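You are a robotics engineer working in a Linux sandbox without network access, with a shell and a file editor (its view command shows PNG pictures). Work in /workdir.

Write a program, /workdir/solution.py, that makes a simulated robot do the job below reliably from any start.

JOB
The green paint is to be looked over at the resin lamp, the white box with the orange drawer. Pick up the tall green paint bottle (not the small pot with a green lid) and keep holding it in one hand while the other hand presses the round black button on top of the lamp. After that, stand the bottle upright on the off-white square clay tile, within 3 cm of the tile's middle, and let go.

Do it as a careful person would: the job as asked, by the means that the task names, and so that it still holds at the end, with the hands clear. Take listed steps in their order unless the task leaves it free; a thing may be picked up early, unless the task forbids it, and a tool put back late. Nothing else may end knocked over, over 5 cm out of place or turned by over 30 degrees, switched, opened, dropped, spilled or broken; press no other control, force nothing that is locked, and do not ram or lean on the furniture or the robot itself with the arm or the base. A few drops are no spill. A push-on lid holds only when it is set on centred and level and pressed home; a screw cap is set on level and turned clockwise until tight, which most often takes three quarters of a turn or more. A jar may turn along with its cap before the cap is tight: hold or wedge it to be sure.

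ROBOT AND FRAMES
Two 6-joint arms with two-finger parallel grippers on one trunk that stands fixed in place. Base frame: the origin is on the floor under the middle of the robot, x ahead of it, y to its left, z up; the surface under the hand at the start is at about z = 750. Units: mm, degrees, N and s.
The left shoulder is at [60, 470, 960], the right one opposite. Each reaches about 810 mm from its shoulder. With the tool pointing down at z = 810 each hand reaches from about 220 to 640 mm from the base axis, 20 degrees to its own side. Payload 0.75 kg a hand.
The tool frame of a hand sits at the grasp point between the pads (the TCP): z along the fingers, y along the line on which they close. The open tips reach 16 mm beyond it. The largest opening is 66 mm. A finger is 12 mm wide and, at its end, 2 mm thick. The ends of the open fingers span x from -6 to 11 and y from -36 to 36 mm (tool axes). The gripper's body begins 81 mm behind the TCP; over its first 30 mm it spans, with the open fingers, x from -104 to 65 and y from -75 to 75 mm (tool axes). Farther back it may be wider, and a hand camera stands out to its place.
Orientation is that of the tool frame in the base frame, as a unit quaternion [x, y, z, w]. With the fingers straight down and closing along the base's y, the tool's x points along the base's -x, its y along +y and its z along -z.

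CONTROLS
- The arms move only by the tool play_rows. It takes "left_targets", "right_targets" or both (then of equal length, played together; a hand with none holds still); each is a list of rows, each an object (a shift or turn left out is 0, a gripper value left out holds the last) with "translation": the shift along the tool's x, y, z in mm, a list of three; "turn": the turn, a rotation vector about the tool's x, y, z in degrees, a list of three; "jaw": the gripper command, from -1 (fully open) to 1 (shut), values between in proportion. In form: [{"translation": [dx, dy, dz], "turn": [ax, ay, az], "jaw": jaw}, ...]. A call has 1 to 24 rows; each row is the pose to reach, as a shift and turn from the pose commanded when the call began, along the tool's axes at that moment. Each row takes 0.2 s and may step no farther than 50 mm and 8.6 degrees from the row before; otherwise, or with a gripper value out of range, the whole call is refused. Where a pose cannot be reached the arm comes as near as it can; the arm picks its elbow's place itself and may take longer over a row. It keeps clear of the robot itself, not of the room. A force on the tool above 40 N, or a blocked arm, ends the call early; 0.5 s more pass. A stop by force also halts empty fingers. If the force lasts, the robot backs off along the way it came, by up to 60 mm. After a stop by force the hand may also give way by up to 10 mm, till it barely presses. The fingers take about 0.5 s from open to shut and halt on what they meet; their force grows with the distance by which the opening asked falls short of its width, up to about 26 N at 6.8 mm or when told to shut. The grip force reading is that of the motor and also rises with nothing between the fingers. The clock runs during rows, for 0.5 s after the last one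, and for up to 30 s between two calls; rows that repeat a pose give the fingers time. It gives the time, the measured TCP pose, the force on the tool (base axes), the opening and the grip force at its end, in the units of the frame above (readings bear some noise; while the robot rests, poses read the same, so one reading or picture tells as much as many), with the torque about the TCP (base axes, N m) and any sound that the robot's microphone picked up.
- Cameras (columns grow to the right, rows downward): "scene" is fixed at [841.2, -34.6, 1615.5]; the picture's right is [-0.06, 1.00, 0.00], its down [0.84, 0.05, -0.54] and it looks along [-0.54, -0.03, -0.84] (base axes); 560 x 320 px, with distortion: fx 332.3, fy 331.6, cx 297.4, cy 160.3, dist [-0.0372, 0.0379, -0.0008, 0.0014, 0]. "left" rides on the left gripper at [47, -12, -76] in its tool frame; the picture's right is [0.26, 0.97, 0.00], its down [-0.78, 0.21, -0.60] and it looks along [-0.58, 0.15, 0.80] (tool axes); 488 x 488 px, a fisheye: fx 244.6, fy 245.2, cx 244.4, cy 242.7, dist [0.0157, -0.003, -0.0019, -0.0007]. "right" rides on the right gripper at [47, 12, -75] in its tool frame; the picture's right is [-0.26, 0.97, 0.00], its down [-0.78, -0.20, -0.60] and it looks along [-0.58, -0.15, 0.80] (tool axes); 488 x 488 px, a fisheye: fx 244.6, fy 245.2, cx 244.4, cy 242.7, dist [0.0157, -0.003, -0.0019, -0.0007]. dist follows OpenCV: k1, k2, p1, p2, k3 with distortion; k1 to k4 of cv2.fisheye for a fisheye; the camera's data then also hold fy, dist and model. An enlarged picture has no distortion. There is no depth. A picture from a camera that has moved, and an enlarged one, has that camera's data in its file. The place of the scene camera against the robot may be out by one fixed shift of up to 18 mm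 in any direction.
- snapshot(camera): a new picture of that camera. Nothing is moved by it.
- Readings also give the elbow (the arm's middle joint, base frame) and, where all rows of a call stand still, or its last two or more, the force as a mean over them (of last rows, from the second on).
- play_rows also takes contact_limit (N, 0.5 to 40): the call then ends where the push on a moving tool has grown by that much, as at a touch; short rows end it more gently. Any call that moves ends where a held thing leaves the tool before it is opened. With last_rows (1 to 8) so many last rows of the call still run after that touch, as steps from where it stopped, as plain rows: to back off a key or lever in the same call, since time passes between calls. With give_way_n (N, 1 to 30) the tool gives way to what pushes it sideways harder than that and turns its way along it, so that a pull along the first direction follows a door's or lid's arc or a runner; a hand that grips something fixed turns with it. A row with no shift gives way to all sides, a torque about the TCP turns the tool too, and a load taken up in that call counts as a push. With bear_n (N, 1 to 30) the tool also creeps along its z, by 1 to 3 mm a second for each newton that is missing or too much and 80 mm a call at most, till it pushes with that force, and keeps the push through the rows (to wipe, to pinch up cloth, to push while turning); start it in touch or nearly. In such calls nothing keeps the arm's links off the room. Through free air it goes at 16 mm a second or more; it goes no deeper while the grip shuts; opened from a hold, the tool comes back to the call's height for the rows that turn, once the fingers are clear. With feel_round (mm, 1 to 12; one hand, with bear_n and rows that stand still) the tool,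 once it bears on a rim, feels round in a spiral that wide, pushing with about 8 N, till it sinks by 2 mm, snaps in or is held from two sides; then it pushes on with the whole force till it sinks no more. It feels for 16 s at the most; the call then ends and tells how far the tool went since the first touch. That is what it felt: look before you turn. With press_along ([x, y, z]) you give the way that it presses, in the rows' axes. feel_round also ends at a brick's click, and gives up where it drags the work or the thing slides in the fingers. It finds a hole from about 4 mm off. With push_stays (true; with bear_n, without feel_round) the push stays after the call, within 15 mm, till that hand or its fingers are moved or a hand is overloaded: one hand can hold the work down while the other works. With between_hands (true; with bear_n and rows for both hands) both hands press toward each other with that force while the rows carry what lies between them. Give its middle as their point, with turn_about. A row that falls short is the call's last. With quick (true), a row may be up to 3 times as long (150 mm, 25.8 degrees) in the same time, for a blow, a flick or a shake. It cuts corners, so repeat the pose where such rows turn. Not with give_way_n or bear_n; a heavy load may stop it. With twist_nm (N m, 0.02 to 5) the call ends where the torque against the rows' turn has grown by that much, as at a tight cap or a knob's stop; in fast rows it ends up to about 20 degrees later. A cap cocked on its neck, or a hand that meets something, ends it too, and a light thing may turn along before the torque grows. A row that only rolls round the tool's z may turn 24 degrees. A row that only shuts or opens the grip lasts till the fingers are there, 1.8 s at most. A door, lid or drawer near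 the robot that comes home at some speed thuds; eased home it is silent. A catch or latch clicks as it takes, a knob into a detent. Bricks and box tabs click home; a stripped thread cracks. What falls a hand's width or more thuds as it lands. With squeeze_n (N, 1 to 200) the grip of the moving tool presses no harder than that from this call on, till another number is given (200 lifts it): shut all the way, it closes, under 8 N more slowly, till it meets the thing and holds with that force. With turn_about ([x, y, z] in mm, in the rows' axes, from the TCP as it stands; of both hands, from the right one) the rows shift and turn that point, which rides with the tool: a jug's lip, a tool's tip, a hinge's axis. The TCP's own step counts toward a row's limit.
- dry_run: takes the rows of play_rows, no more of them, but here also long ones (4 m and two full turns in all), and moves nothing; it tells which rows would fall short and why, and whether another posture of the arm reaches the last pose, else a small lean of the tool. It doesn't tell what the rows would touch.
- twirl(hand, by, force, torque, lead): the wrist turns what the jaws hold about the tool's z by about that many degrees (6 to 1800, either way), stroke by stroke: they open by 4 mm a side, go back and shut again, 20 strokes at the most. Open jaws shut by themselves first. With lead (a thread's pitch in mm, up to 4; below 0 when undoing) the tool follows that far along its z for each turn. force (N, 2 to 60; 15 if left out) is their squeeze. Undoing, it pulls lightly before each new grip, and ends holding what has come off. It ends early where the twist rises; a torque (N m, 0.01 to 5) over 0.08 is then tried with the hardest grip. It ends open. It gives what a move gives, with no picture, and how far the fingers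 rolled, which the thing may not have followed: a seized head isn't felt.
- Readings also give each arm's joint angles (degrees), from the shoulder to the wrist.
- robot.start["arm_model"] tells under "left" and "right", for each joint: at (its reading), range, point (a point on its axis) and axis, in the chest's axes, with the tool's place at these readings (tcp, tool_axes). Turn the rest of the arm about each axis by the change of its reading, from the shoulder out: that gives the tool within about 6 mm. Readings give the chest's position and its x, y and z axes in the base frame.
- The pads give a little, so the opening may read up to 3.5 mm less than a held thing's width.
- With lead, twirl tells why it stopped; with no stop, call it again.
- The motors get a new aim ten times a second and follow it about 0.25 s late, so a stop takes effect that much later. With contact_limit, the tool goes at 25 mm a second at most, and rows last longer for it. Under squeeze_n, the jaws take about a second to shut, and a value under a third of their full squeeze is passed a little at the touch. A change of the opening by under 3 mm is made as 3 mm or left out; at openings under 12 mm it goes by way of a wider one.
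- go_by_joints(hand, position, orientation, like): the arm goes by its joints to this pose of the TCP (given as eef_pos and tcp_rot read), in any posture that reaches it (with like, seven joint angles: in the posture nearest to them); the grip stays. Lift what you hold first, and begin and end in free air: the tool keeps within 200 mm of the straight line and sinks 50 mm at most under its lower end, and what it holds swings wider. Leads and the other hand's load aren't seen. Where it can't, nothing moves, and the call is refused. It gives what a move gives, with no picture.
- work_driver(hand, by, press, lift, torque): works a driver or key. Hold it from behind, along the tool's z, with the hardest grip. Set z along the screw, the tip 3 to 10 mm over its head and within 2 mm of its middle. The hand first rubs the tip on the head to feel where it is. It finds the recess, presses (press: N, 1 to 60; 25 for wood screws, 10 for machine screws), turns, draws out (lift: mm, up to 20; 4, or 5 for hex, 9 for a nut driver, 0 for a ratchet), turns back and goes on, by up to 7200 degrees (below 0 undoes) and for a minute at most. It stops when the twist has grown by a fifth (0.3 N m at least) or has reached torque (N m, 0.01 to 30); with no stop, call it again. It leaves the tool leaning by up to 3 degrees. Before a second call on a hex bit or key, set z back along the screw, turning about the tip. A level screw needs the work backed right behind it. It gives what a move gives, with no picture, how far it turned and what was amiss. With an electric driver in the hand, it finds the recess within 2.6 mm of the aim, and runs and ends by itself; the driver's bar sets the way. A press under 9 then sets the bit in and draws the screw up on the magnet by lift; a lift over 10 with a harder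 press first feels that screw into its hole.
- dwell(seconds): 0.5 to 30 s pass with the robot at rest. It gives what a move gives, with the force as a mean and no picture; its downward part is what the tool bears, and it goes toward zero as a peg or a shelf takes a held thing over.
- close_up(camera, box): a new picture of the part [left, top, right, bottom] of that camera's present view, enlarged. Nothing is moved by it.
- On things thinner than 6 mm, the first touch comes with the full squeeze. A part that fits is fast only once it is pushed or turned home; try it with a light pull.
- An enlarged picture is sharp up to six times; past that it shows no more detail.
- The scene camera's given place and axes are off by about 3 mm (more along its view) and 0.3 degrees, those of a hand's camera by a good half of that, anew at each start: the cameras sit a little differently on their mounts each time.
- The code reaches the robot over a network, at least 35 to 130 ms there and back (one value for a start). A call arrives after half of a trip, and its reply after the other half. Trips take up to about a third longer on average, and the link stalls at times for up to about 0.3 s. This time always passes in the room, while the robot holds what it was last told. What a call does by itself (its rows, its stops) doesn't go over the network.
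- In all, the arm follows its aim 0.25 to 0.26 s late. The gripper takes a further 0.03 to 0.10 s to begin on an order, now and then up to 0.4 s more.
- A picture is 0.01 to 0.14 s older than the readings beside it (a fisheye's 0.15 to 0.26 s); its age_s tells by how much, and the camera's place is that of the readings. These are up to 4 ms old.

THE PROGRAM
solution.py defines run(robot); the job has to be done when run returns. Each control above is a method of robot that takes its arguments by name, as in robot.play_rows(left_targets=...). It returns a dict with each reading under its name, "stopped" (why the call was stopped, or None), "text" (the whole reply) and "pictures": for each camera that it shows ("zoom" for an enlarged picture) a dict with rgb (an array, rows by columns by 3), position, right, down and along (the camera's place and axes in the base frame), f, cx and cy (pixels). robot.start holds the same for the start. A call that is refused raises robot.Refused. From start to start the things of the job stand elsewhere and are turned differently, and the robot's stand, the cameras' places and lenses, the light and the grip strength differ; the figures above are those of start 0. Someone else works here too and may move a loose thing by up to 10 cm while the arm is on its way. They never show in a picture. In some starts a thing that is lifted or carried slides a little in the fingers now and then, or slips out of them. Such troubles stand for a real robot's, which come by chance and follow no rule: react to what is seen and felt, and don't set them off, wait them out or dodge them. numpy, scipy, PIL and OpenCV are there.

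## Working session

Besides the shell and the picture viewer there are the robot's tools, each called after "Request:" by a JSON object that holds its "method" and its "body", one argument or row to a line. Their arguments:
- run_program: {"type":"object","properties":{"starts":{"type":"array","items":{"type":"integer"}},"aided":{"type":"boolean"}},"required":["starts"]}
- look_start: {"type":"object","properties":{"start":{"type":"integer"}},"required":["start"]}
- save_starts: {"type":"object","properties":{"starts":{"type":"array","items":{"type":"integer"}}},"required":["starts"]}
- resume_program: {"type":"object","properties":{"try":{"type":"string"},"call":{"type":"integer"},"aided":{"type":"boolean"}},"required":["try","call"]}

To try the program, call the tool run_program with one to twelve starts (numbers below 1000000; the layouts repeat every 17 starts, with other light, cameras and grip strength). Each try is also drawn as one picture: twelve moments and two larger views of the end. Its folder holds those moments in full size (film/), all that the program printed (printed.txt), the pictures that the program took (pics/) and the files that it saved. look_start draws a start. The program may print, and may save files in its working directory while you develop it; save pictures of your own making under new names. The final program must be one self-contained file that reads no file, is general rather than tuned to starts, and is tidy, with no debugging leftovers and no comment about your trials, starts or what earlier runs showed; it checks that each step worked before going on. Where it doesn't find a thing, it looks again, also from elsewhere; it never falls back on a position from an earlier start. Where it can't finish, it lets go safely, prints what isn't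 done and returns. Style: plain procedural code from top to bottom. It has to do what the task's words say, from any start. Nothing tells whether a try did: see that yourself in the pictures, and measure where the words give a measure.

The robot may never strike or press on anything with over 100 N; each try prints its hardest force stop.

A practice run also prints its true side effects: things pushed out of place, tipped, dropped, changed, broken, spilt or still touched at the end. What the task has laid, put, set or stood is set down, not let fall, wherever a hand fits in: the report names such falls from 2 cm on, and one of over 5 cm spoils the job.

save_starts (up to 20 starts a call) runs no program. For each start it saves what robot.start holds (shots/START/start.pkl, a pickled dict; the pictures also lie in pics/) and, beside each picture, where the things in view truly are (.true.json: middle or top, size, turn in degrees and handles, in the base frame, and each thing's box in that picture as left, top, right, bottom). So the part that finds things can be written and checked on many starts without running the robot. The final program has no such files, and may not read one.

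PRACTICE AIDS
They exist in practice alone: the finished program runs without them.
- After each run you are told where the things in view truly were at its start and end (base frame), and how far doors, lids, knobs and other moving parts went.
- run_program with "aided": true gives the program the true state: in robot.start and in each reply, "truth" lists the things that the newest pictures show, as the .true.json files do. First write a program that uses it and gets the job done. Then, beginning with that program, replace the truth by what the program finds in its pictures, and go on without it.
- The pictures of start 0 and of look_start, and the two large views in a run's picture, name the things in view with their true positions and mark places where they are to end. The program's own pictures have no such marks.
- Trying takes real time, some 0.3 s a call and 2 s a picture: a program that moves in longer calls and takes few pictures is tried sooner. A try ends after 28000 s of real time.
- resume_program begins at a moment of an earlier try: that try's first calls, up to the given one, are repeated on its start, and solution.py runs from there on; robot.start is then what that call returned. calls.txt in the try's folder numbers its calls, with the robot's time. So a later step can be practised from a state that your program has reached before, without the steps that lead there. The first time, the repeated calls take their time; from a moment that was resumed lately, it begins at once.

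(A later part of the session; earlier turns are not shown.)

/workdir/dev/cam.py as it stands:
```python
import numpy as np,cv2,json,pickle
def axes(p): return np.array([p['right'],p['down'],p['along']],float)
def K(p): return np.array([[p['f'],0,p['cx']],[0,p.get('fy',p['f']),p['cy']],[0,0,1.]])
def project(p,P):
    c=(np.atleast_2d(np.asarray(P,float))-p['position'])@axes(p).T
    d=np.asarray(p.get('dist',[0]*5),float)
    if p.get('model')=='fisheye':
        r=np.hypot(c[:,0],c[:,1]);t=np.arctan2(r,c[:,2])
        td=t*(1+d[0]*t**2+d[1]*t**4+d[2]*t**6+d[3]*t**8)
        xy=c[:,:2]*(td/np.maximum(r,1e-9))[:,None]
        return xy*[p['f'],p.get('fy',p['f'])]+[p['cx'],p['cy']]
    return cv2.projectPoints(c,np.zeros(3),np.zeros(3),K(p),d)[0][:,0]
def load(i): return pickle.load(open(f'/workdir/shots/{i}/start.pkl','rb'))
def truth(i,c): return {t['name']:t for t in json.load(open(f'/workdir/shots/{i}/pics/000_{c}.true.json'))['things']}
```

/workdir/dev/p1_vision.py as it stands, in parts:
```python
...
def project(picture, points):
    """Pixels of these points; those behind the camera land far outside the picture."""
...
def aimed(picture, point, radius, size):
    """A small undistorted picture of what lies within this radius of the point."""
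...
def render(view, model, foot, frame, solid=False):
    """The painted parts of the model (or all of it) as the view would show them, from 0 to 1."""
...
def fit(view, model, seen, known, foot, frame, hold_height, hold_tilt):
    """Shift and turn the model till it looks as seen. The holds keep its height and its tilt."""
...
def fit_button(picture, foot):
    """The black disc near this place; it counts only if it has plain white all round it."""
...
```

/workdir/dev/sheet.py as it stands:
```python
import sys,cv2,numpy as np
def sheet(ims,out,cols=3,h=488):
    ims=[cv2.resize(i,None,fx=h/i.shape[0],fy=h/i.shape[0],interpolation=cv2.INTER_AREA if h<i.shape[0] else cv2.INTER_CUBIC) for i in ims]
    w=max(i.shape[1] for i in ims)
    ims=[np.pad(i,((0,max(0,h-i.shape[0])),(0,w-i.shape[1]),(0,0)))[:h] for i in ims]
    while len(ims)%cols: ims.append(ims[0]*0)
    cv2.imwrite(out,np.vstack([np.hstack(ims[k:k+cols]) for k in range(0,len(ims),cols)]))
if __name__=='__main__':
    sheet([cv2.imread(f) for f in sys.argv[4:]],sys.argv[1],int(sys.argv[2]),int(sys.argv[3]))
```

```bash
cd /workdir; d=$(ls -d runs/* | tail -1); echo $d; cut -c1-175 $d/printed.txt | sed 's/w 0.0 .* J/J/; s/err.*lag/lag/; s/ *picture.*//' | head -60; ls $d/pics/*right.png | wc -l
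```

```text
runs/005_start3
btn t 4.2 [ 659.5 -141.7  972.9] lag [ 2.5 -0.8 -0. ] F [-22.7, -10.6, -2.3] J [28 42  0 53  0 40  0] 
    button [ 695.6 -118.1  829.1] axis [ 0.3 -0.1] 0.96 ('tool', array([ 69.9,   2.2, 132.9]), array([-40.2,   0.3, -40.8]))
btn40 t 6.9 [ 690.9 -121.2  890.6] lag [0.3 0.7 0.2] F [-30.8, -18.0, 0.0] J [29 56  0 41  0 37  0] 
    button [ 688.2 -123.4  837.1] axis [ 0.7 -0.2] 0.96 ('tool', array([40. , -1.1, 35.6]), array([-40.7,   0. , -40.3]))
btn18 t 8.3 [ 686.3 -123.8  866. ] lag [0. 0. 0.] F [-7.0, -3.8, -0.5] J [29 56  0 45  0 33  0] stopped in row 3 (right hand): the force on t
    button [ 688.2 -123.4  837.1] axis [0. 0.] 0.0 ('tool', array([18.7, -0.7, 22.1]), array([-39.9,   0.3, -41.2]))
btn8 t 9.6 [ 685.9 -124.1  865.6] lag [-2.  -1.6  1.2] F [30.2, 16.3, 1.1] J [29 56  0 47  0 31  0]  stops so far: 1, the hardest at 40 N
    button [ 688.2 -123.4  837.1] axis [0. 0.] 0.0 ('tool', array([18.5, -0.5, 21.8]), array([-40.6,  -0. , -40.4]))
step0 t 11.0 [ 685.7 -124.1  865.7] lag [-1.8 -1.6 -2.9] F [17.6, 10.0, 1.3] J [29 55  0 48  0 30  0]  stops so far: 1, the hardest at 40 N
       [(1.5, [685.0, -130.0, 841.0])] taken
step1 t 12.3 [ 685.9 -124.   865.5] lag [-2.  -1.7 -6.7] F [20.0, 10.6, 4.8] J [29 55  0 48  0 30  0]  stops so far: 1, the hardest at 40 N
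       [(1.5, [685.0, -130.0, 841.0])] taken
step2 t 13.6 [ 686.3 -123.9  865.5] lag [ -2.4  -1.8 -10.7] F [13.4, 6.9, 5.2] J [29 55  0 48  0 30  0]  stops so far: 1, the hardest at 40 N
       [(1.5, [685.0, -130.0, 841.0])] taken
step3 t 15.0 [ 687.  -123.4  865.5] lag [ -3.1  -2.3 -14.7] F [13.2, 7.1, 6.2] J [29 55  0 48  0 29  0]  stops so far: 1, the hardest at 40 N
       [(1.5, [685.0, -130.0, 841.0])] taken
step4 t 16.3 [ 687.6 -123.3  864.7] lag [ -3.7  -2.4 -17.9] F [9.3, 5.2, 6.0] J [29 56  0 48  0 28  0]  stops so far: 1, the hardest at 40 N
       [(1.5, [685.0, -130.0, 841.0])] taken
step5 t 17.6 [ 687.8 -123.1  864.4] lag [ -3.9  -2.6 -21.6] F [1.1, 0.7, 7.6] J [29 56  0 48  0 28  0]  stops so far: 1, the hardest at 40 N
       [(1.5, [685.0, -130.0, 841.0])] taken
step6 t 19.0 [ 688.5 -122.5  863.9] lag [ -4.6  -3.2 -25.1] F [10.1, 4.6, 10.4] J [29 56  0 48  0 27  0]  stops so far: 1, the hardest at 40 N
       [(1.3, [685.0, -130.0, 841.0])] taken
step7 t 20.3 [ 689.  -122.2  863.9] lag [ -5.1  -3.5 -29.1] F [0.6, 0.4, 10.9] J [29 56  0 49  0 27  0]  stops so far: 1, the hardest at 40 N
       [(0.7, [685.0, -130.0, 842.0])] taken
step8 t 21.6 [ 690.1 -121.7  863.6] lag [ -6.2  -4.  -32.8] F [4.7, 3.1, 11.6] J [29 56  0 49  0 26  0]  stops so far: 1, the hardest at 40 N
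       [(-0.0, [685.0, -130.0, 843.0])] taken
step9 t 23.0 [ 690.9 -121.4  863.4] lag [ -7.   -4.3 -36.6] F [-3.1, -0.4, 13.1] J [29 56  0 49  0 26  0]  stops so far: 1, the hardest at 40 N
       [(-0.0, [685.0, -130.0, 843.0])] taken
step10 t 24.3 [ 692.  -120.7  863.6] lag [ -8.1  -5.  -40.8] F [-6.0, -3.2, 14.3] J [29 56  0 49  0 25  0]  stops so far: 1, the hardest at 40 N
       [(-0.0, [685.0, -130.0, 843.0])] taken
step11 t 25.6 [ 693.  -120.5  863.6] lag [ -9.1  -5.2 -44.8] F [-5.4, -4.0, 15.9] J [29 56  0 49  0 25  0]  stops so far: 1, the hardest at 40 N
       [(-0.0, [685.0, -130.0, 843.0])] taken
step12 t 27.0 [ 693.5 -119.8  863.3] lag [ -9.6  -5.9 -48.5] F [-13.6, -7.1, 17.2] J [29 56  0 49  0 24  0]  stops so far: 1, the hardest at 40 
       [(-0.0, [685.0, -130.0, 843.0])] taken
step13 t 28.3 [ 694.4 -119.5  863.2] lag [-10.5  -6.2 -52.4] F [-18.7, -10.6, 17.8] J [29 56  0 48  0 24  0]  stops so far: 1, the hardest at 40
       [(-0.0, [685.0, -130.0, 843.0])] taken
up t 30.0 [ 683.7 -125.4  891.7] lag [ 2.2  1.3 23.9] F [-4.7, -2.3, -9.0] J [29 55  0 43  0 38  0]  stops so far: 1, the hardest at 40 N
       [(-0.0, [680.0, -133.0, 843.0])] taken
chest axes: [[1.0, 0.0, 0.0], [0.0, 1.0, 0.0], [0.0, 0.0, 1.0]]
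stops so far: 1, the hardest at 40 N
       [(-0.0, [680.0, -133.0, 843.0])] taken
59.5 False
       [(-0.0, [680.0, -133.0, 843.0])] taken
85.2 False
       [(-0.0, [680.0, -133.0, 843.0])] taken
110.9 False
       [(-0.0, [680.0, -133.0, 843.0])] taken
btn40 t 112.3 [ 684.2 -124.4  897.5] lag [-0.3 -1.3  1.3] F [20.3, 12.0, 1.6] J [29 53  0 45  0 35  0]  stops so far: 1, the hardest at 40 N
    button [ 686.5 -125.1  833.4] axis [ 0.7 -0.2] 0.95 ('tool', array([43.8, -1.6, 46.8]), array([-40.6,  -0.6, -40.4]))
btn18 t 113.9 [ 681. -127.  873.] lag [ 0.8 -1.8  1.4] F [18.8, 10.4, 1.0] J [29 53  0 50  0 30  0]  stops so far: 1, the hardest at 40 N
    button [ 687.6 -126.5  836.1] axis [ 0.7 -0.6] 0.95 ('tool', array([21.9, -2.8, 30.3]), array([-40.8,  -0.8, -40.2]))
btn8 t 115.3 [ 683.  -129.2  873.5] lag [ 1.1 -1.5 -6.4] F [-17.5, -9.3, 1.9] J [28 53  0 50  0 30  0]  stops so far: 1, the hardest at 40 N
    button [ 686.4 -126.3  836.8] axis [ 0.6 -1.2] 0.93 ('tool', array([23.1,  0.9, 28.9]), array([-40.7,  -1.2, -40.3]))
step0 t 116.9 [ 684.2 -129.   874.1] lag [ -0.1  -1.7 -11. ] F [-14.1, -7.7, 3.4] J [28 54  0 50  0 29  0]  stops so far: 1, the hardest at 40 N
       [(-0.0, [680.0, -133.0, 843.0])] taken
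step1 t 118.2 [ 685.4 -128.5  872.8] lag [ -1.3  -2.2 -13.7] F [3.1, 2.3, 5.0] J [28 54  0 50  0 29  0]  stops so far: 1, the hardest at 40 N
       [(-0.0, [680.0, -133.0, 843.0])] taken
step2 t 119.5 [ 685.8 -128.5  870.6] lag [ -1.7  -2.2 -15.5] F [-0.4, 1.3, 5.8] J [28 54  0 50  0 28  0]  stops so far: 1, the hardest at 40 N
       [(-0.0, [680.0, -133.0, 843.0])] taken
step3 t 120.9 [ 685.6 -128.9  865.2] lag [ -1.5  -1.8 -14.1] F [-5.8, -3.0, 4.1] J [28 54  0 50  0 28  0]  stops so far: 1, the hardest at 40 N
43
```

```bash
cd /workdir; d=runs/005_start3; grep -n -o "^[a-z0-9]* t [0-9.]*\|heard.*\|stopped in.*" $d/printed.txt | grep -B1 "heard\|stopped" | cut -c1-330; cd $d/pics; f=($(ls *right.png)); python3 ../../../dev/sheet.py /tmp/a.png 6 300 ${f[2]} ${f[3]} ${f[4]} ${f[5]} ${f[11]} ${f[14]} ${f[19]} ${f[20]} ${f[21]} ${f[23]} ${f[26]} ${f[30]} ${f[31]} ${f[32]} ${f[35]} ${f[40]} ${f[41]} ${f[42]}; grep -A9 "^step3 t 120" ../printed.txt | cut -c1-110
```

```text
5:btn18 t 8.3
5:stopped in row 3 (right hand): the force on the tool passed its limit at 40 N (the readings are from after the stop); the commanded pose is now the measured one heard: click stops so far: 1, the hardest at 40 N stopped in row 3 (right hand): the force on the tool passed its limit at 40 N (the readings are from after the stop);
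step3 t 120.9 [ 685.6 -128.9  865.2] err [ 1.5  1.8 14.1] lag [ -1.5  -1.8 -14.1] F [-5.8, -3.0, 4.1] w 0.0 0.
       [(-0.0, [680.0, -133.0, 843.0])] taken
step4 t 122.2 [ 685.8 -128.6  864.5] err [ 1.7  2.1 17.4] lag [ -1.7  -2.1 -17.4] F [0.1, 0.4, 6.1] w 0.0 0.0 
       [(0.1, [680.0, -133.0, 843.0])] taken
step5 t 123.5 [ 686.8 -128.2  863.9] err [ 2.7  2.5 20.8] lag [ -2.7  -2.5 -20.8] F [-5.9, -2.7, 7.5] w 0.0 0.
       [(-0.0, [680.0, -133.0, 843.0])] taken
step6 t 124.9 [ 687.7 -127.8  863.8] err [ 3.6  2.9 24.7] lag [ -3.6  -2.9 -24.7] F [-8.7, -3.8, 10.1] w 0.0 0
       [(-0.0, [680.0, -133.0, 843.0])] taken
step7 t 126.2 [ 689.  -127.1  864. ] err [ 4.9  3.6 28.9] lag [ -4.9  -3.6 -28.9] F [2.1, 1.6, 9.6] w 0.0 0.1 
       [(-0.0, [681.0, -132.0, 843.0])] taken
```

View /tmp/a.png

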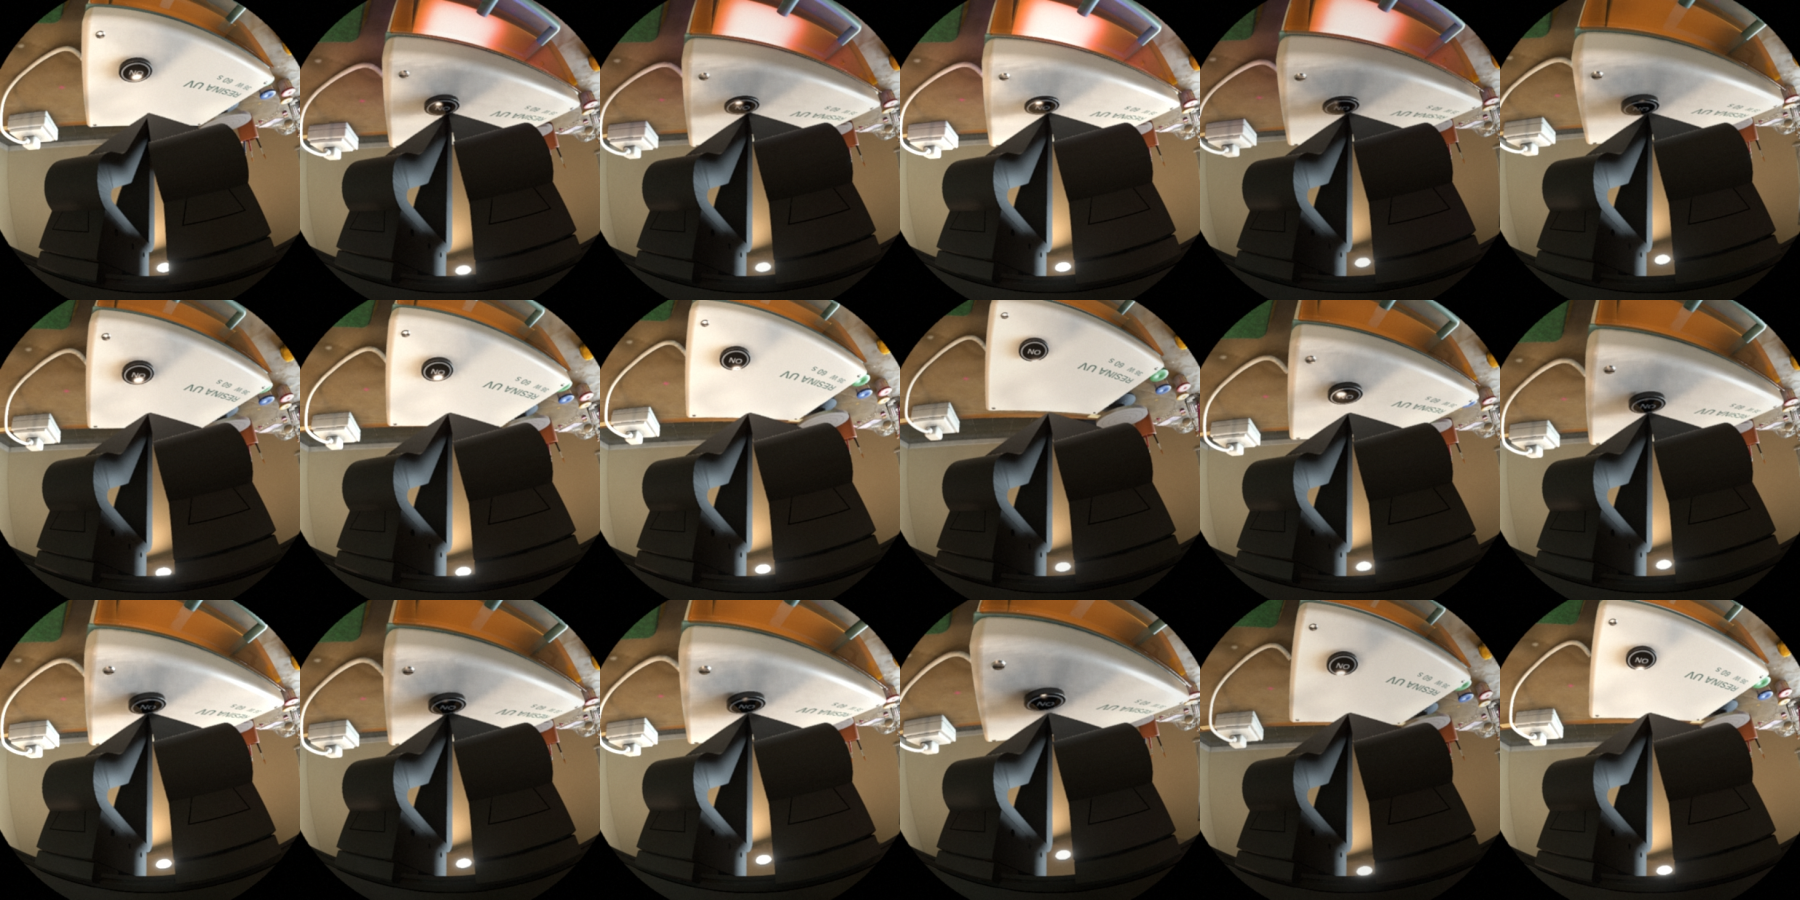

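```bash
cd /workdir; cat > dev/lp.py <<'E'
import json,cv2,numpy as np
def lp(f):
    p=json.load(open(f.replace('.png','.json')))
    for k in ('position','right','down','along','dist'):
        if k in p: p[k]=np.array(p[k],float)
    p['rgb']=cv2.imread(f)[...,::-1].copy(); return p
def toolpose(p,hand):
    s=1 if hand=='right' else -1
    C=np.array([[-0.26*s,.97,0],[-.78,-.2*s,-.6],[-.58,-.15*s,.8]])
    u,_,v=np.linalg.svd(np.array([p['right'],p['down'],p['along']]).T@C); R=u@v
    return p['position']-R@[47,12*s,-75.5],R
E
cat > /tmp/e.py <<'E'
import sys,glob; sys.path.insert(0,'dev')
from lp import *; import p1_vision as V
from sheet import sheet
np.set_printoptions(precision=1,suppress=True)
f=sorted(glob.glob('runs/005_start3/pics/*right.png')); ims=[]
for g in [f[k] for k in (2,3,9,14,26,31)]+['runs/004_start15/pics/0%d_right.png'%k for k in (31,34,37)]:
    p=lp(g); q,R=toolpose(p,'right')
    c=q+R@[16,0,18]
    v=V.aimed(p,c,25,300); im=v['rgb'].astype(np.uint8)[...,::-1].copy()
    im=np.uint8(255*(im/255)**0.6)
    for t in ([6,0,16],[11,0,16]): cv2.circle(im,tuple(np.int32(V.project(v,q+R@t)[0])),2,(0,0,255),-1)
    # mask fingers
    vv=V.aimed(p,c+R@[6,0,3],34,128); L=vv['rgb'].max(2); w=np.percentile(L,75)
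    fin=np.zeros((128,128),np.uint8); cv2.fillConvexPoly(fin,cv2.convexHull(np.int32(V.project(vv,q+np.array([[11,3,16],[11,-3,16],[12,45,-25],[12,-45,-25],[-40,45,0],[-40,-45,0]])@R.T))),1)
    dark=((L<.45*w)&(fin==0)).astype(np.uint8); dark=cv2.morphologyEx(dark,cv2.MORPH_CLOSE,np.ones((5,5)))
    o=[x for x in cv2.findContours(dark,0,1)[0] if x.min()>0 and x.max()<127]
    if o:
        seen=cv2.fillConvexPoly(np.zeros_like(L),cv2.convexHull(max(o,key=cv2.contourArea)),1.)
        s=V.fit(vv,V.BUTTON,seen,fin==0,c-5*V.UP,np.eye(3),.05,1.)
        t=R.T@(s['foot']+4*V.UP-q); print(g[-14:],t,'fwd,up',np.array([t[2]-t[0],-t[0]-t[2]])/2**.5,round(s['score'],2))
        m=V.render(v,V.BUTTON,s['foot'],s['frame']); cv2.drawContours(im,cv2.findContours(np.uint8(m>.5),0,1)[0],-1,(0,255,0),1)
        cv2.circle(im,tuple(np.int32(V.project(v,s['foot']+4*V.UP)[0])),2,(0,255,0),-1)
    ims.append(im[::-1,::-1])
sheet(ims,'/tmp/a.png',5,340)
E
python3 /tmp/e.py
```

```text
/005_right.png [-17.9 -16.3 138.3] fwd,up [110.4 -85.1] 0.0
/007_right.png [11.  -3.6 26.8] fwd,up [ 11.1 -26.7] 0.95
/020_right.png [10.4 -4.1 29.2] fwd,up [ 13.3 -27.9] 0.92
/032_right.png [14.2 -3.2 17.9] fwd,up [  2.6 -22.7] 0.94
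/061_right.png [18.6  0.9 28.3] fwd,up [  6.8 -33.2] 0.95
/072_right.png [14.3  1.4 17.5] fwd,up [  2.2 -22.5] 0.94
/031_right.png [12.2 -1.4 28.3] fwd,up [ 11.4 -28.6] 0.9
/034_right.png [ 7.6 -2.3 24. ] fwd,up [ 11.6 -22.4] 0.87
/037_right.png [13.4  0.7 21.3] fwd,up [  5.6 -24.5] 0.96
```

View /tmp/a.png

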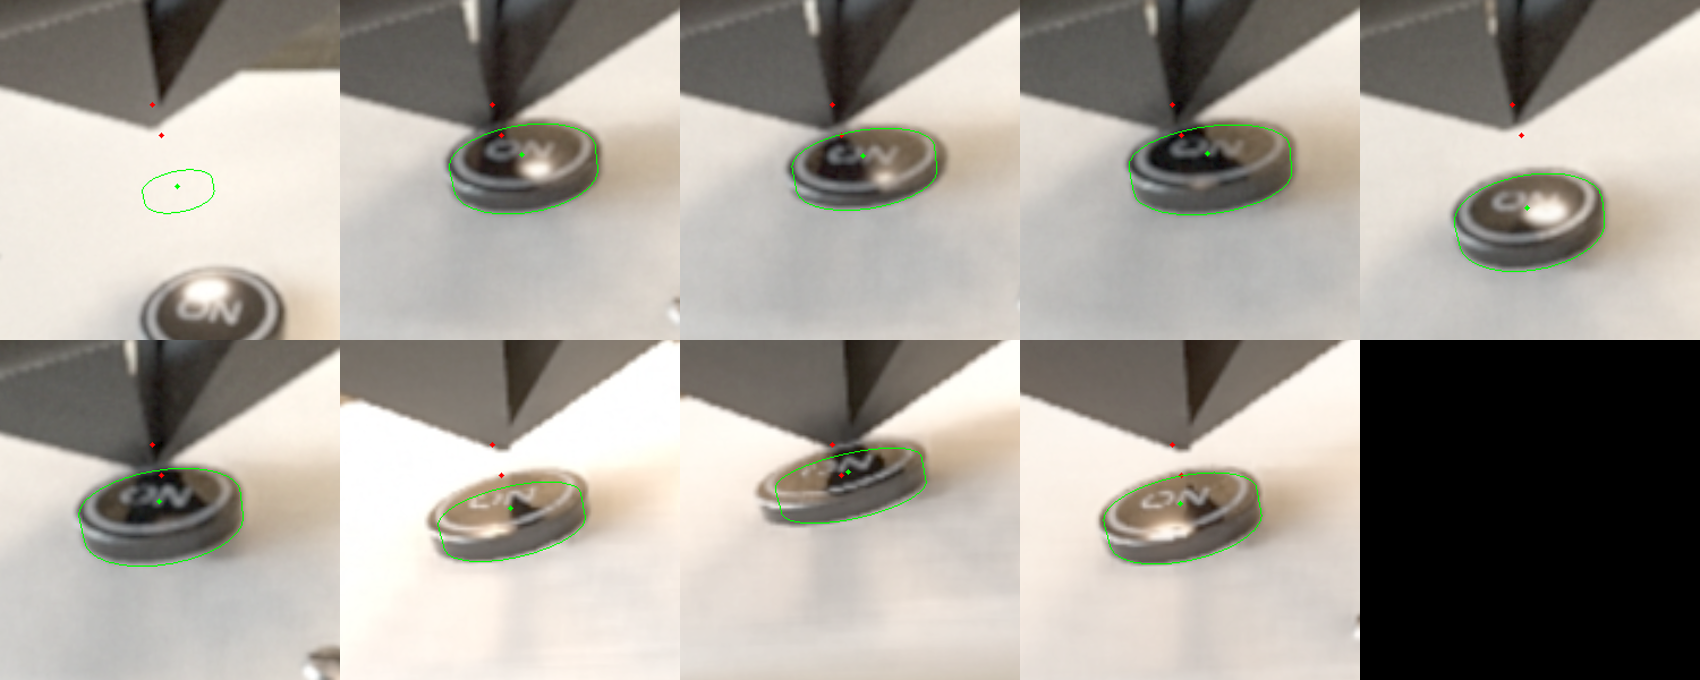

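```bash
cd /workdir; cat > /tmp/e.py <<'E'
import sys,glob; sys.path.insert(0,'dev')
from lp import *; import p1_vision as V
from cam import load,project
from scipy.optimize import least_squares
np.set_printoptions(precision=1,suppress=True)
for f,foot in (('runs/002_start0/pics/003_zoom.png',[685,-130,840]),('runs/004_start15/pics/005_zoom.png',[685,-180,840])):
  p=lp(f)
  for r in (10.5,11,11.5):
    for h in (4,5):
        V.BUTTON=(V.ROUND,[(0,r,1),(h,r,1)]); print(r,h,round(V.fit_button(p,np.array(foot)+[-8,-3,0.])['score'],3),end=' | ')
  print()
for run,ks,foot in (('002_start0',(15,18,20,21),[685,-130,840]),('004_start15',(24,26,28,31,32),[692,-175,838])):
  for r,h in ((11,4),(11,5),(10.7,4.5)):
    V.BUTTON=(V.ROUND,[(0,r,1),(h,r,1)]); print(run,r,h,end=': ')
    for k in ks:
        s=V.fit_button(lp(glob.glob(f'runs/{run}/pics/{k:03d}_*.png')[0]),np.array(foot,float)); print(s['foot'],round(s['score'],2),end=' ')
    print()
obs=[(0,(130,105)),(2,(125,124)),(1,(97,157)),(12,(141,93))]
print(least_squares(lambda P:np.concatenate([project(load(i)['pictures']['scene'],P)[0]-u for i,u in obs]),[150,-500,830]).x)
E
python3 /tmp/e.py
```

```text
10.5 4 0.938 | 10.5 5 0.948 | 11 4 0.965 | 11 5 0.962 | 11.5 4 0.956 | 11.5 5 0.948 | 
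10.5 4 0.945 | 10.5 5 0.961 | 11 4 0.962 | 11 5 0.956 | 11.5 4 0.949 | 11.5 5 0.922 | 
002_start0 11 4: [ 689.  -131.2  833.8] 0.96 [ 689.8 -129.   834.1] 0.95 [ 688.5 -128.9  835.4] 0.95 [ 688.  -128.8  836.1] 0.96 
002_start0 11 5: [ 696.5 -128.2  822.1] 0.95 [ 691.1 -128.6  832. ] 0.93 [ 690.7 -128.1  833.1] 0.93 [ 690.3 -128.   833.7] 0.95 
002_start0 10.7 4.5: [ 691.5 -130.1  829.8] 0.95 [ 688.2 -129.5  835.5] 0.94 [ 686.7 -129.5  836.5] 0.94 [ 686.7 -129.2  836.8] 0.96 
004_start15 11 4: [ 689.7 -178.2  835.8] 0.95 [ 690.5 -174.9  835.6] 0.93 [ 684.8 -175.9  839.3] 0.92 [ 684.9 -175.7  839.8] 0.93 [ 680.2 -177.6  841.9] 0.89 
004_start15 11 5: [ 692.1 -177.4  832.3] 0.93 [ 688.4 -175.7  836.7] 0.92 [ 687.6 -175.   837.3] 0.9 [ 686.7 -175.3  838.5] 0.9 [ 682.3 -177.   840.6] 0.88 
004_start15 10.7 4.5: [ 687.4 -179.1  838.3] 0.94 [ 685.2 -176.7  839.1] 0.92 [ 683.9 -176.3  839.4] 0.91 [ 684.5 -175.8  839.7] 0.92 [ 679.4 -177.9  842. ] 0.88 
[ 175.7 -600.3  850.9]
```

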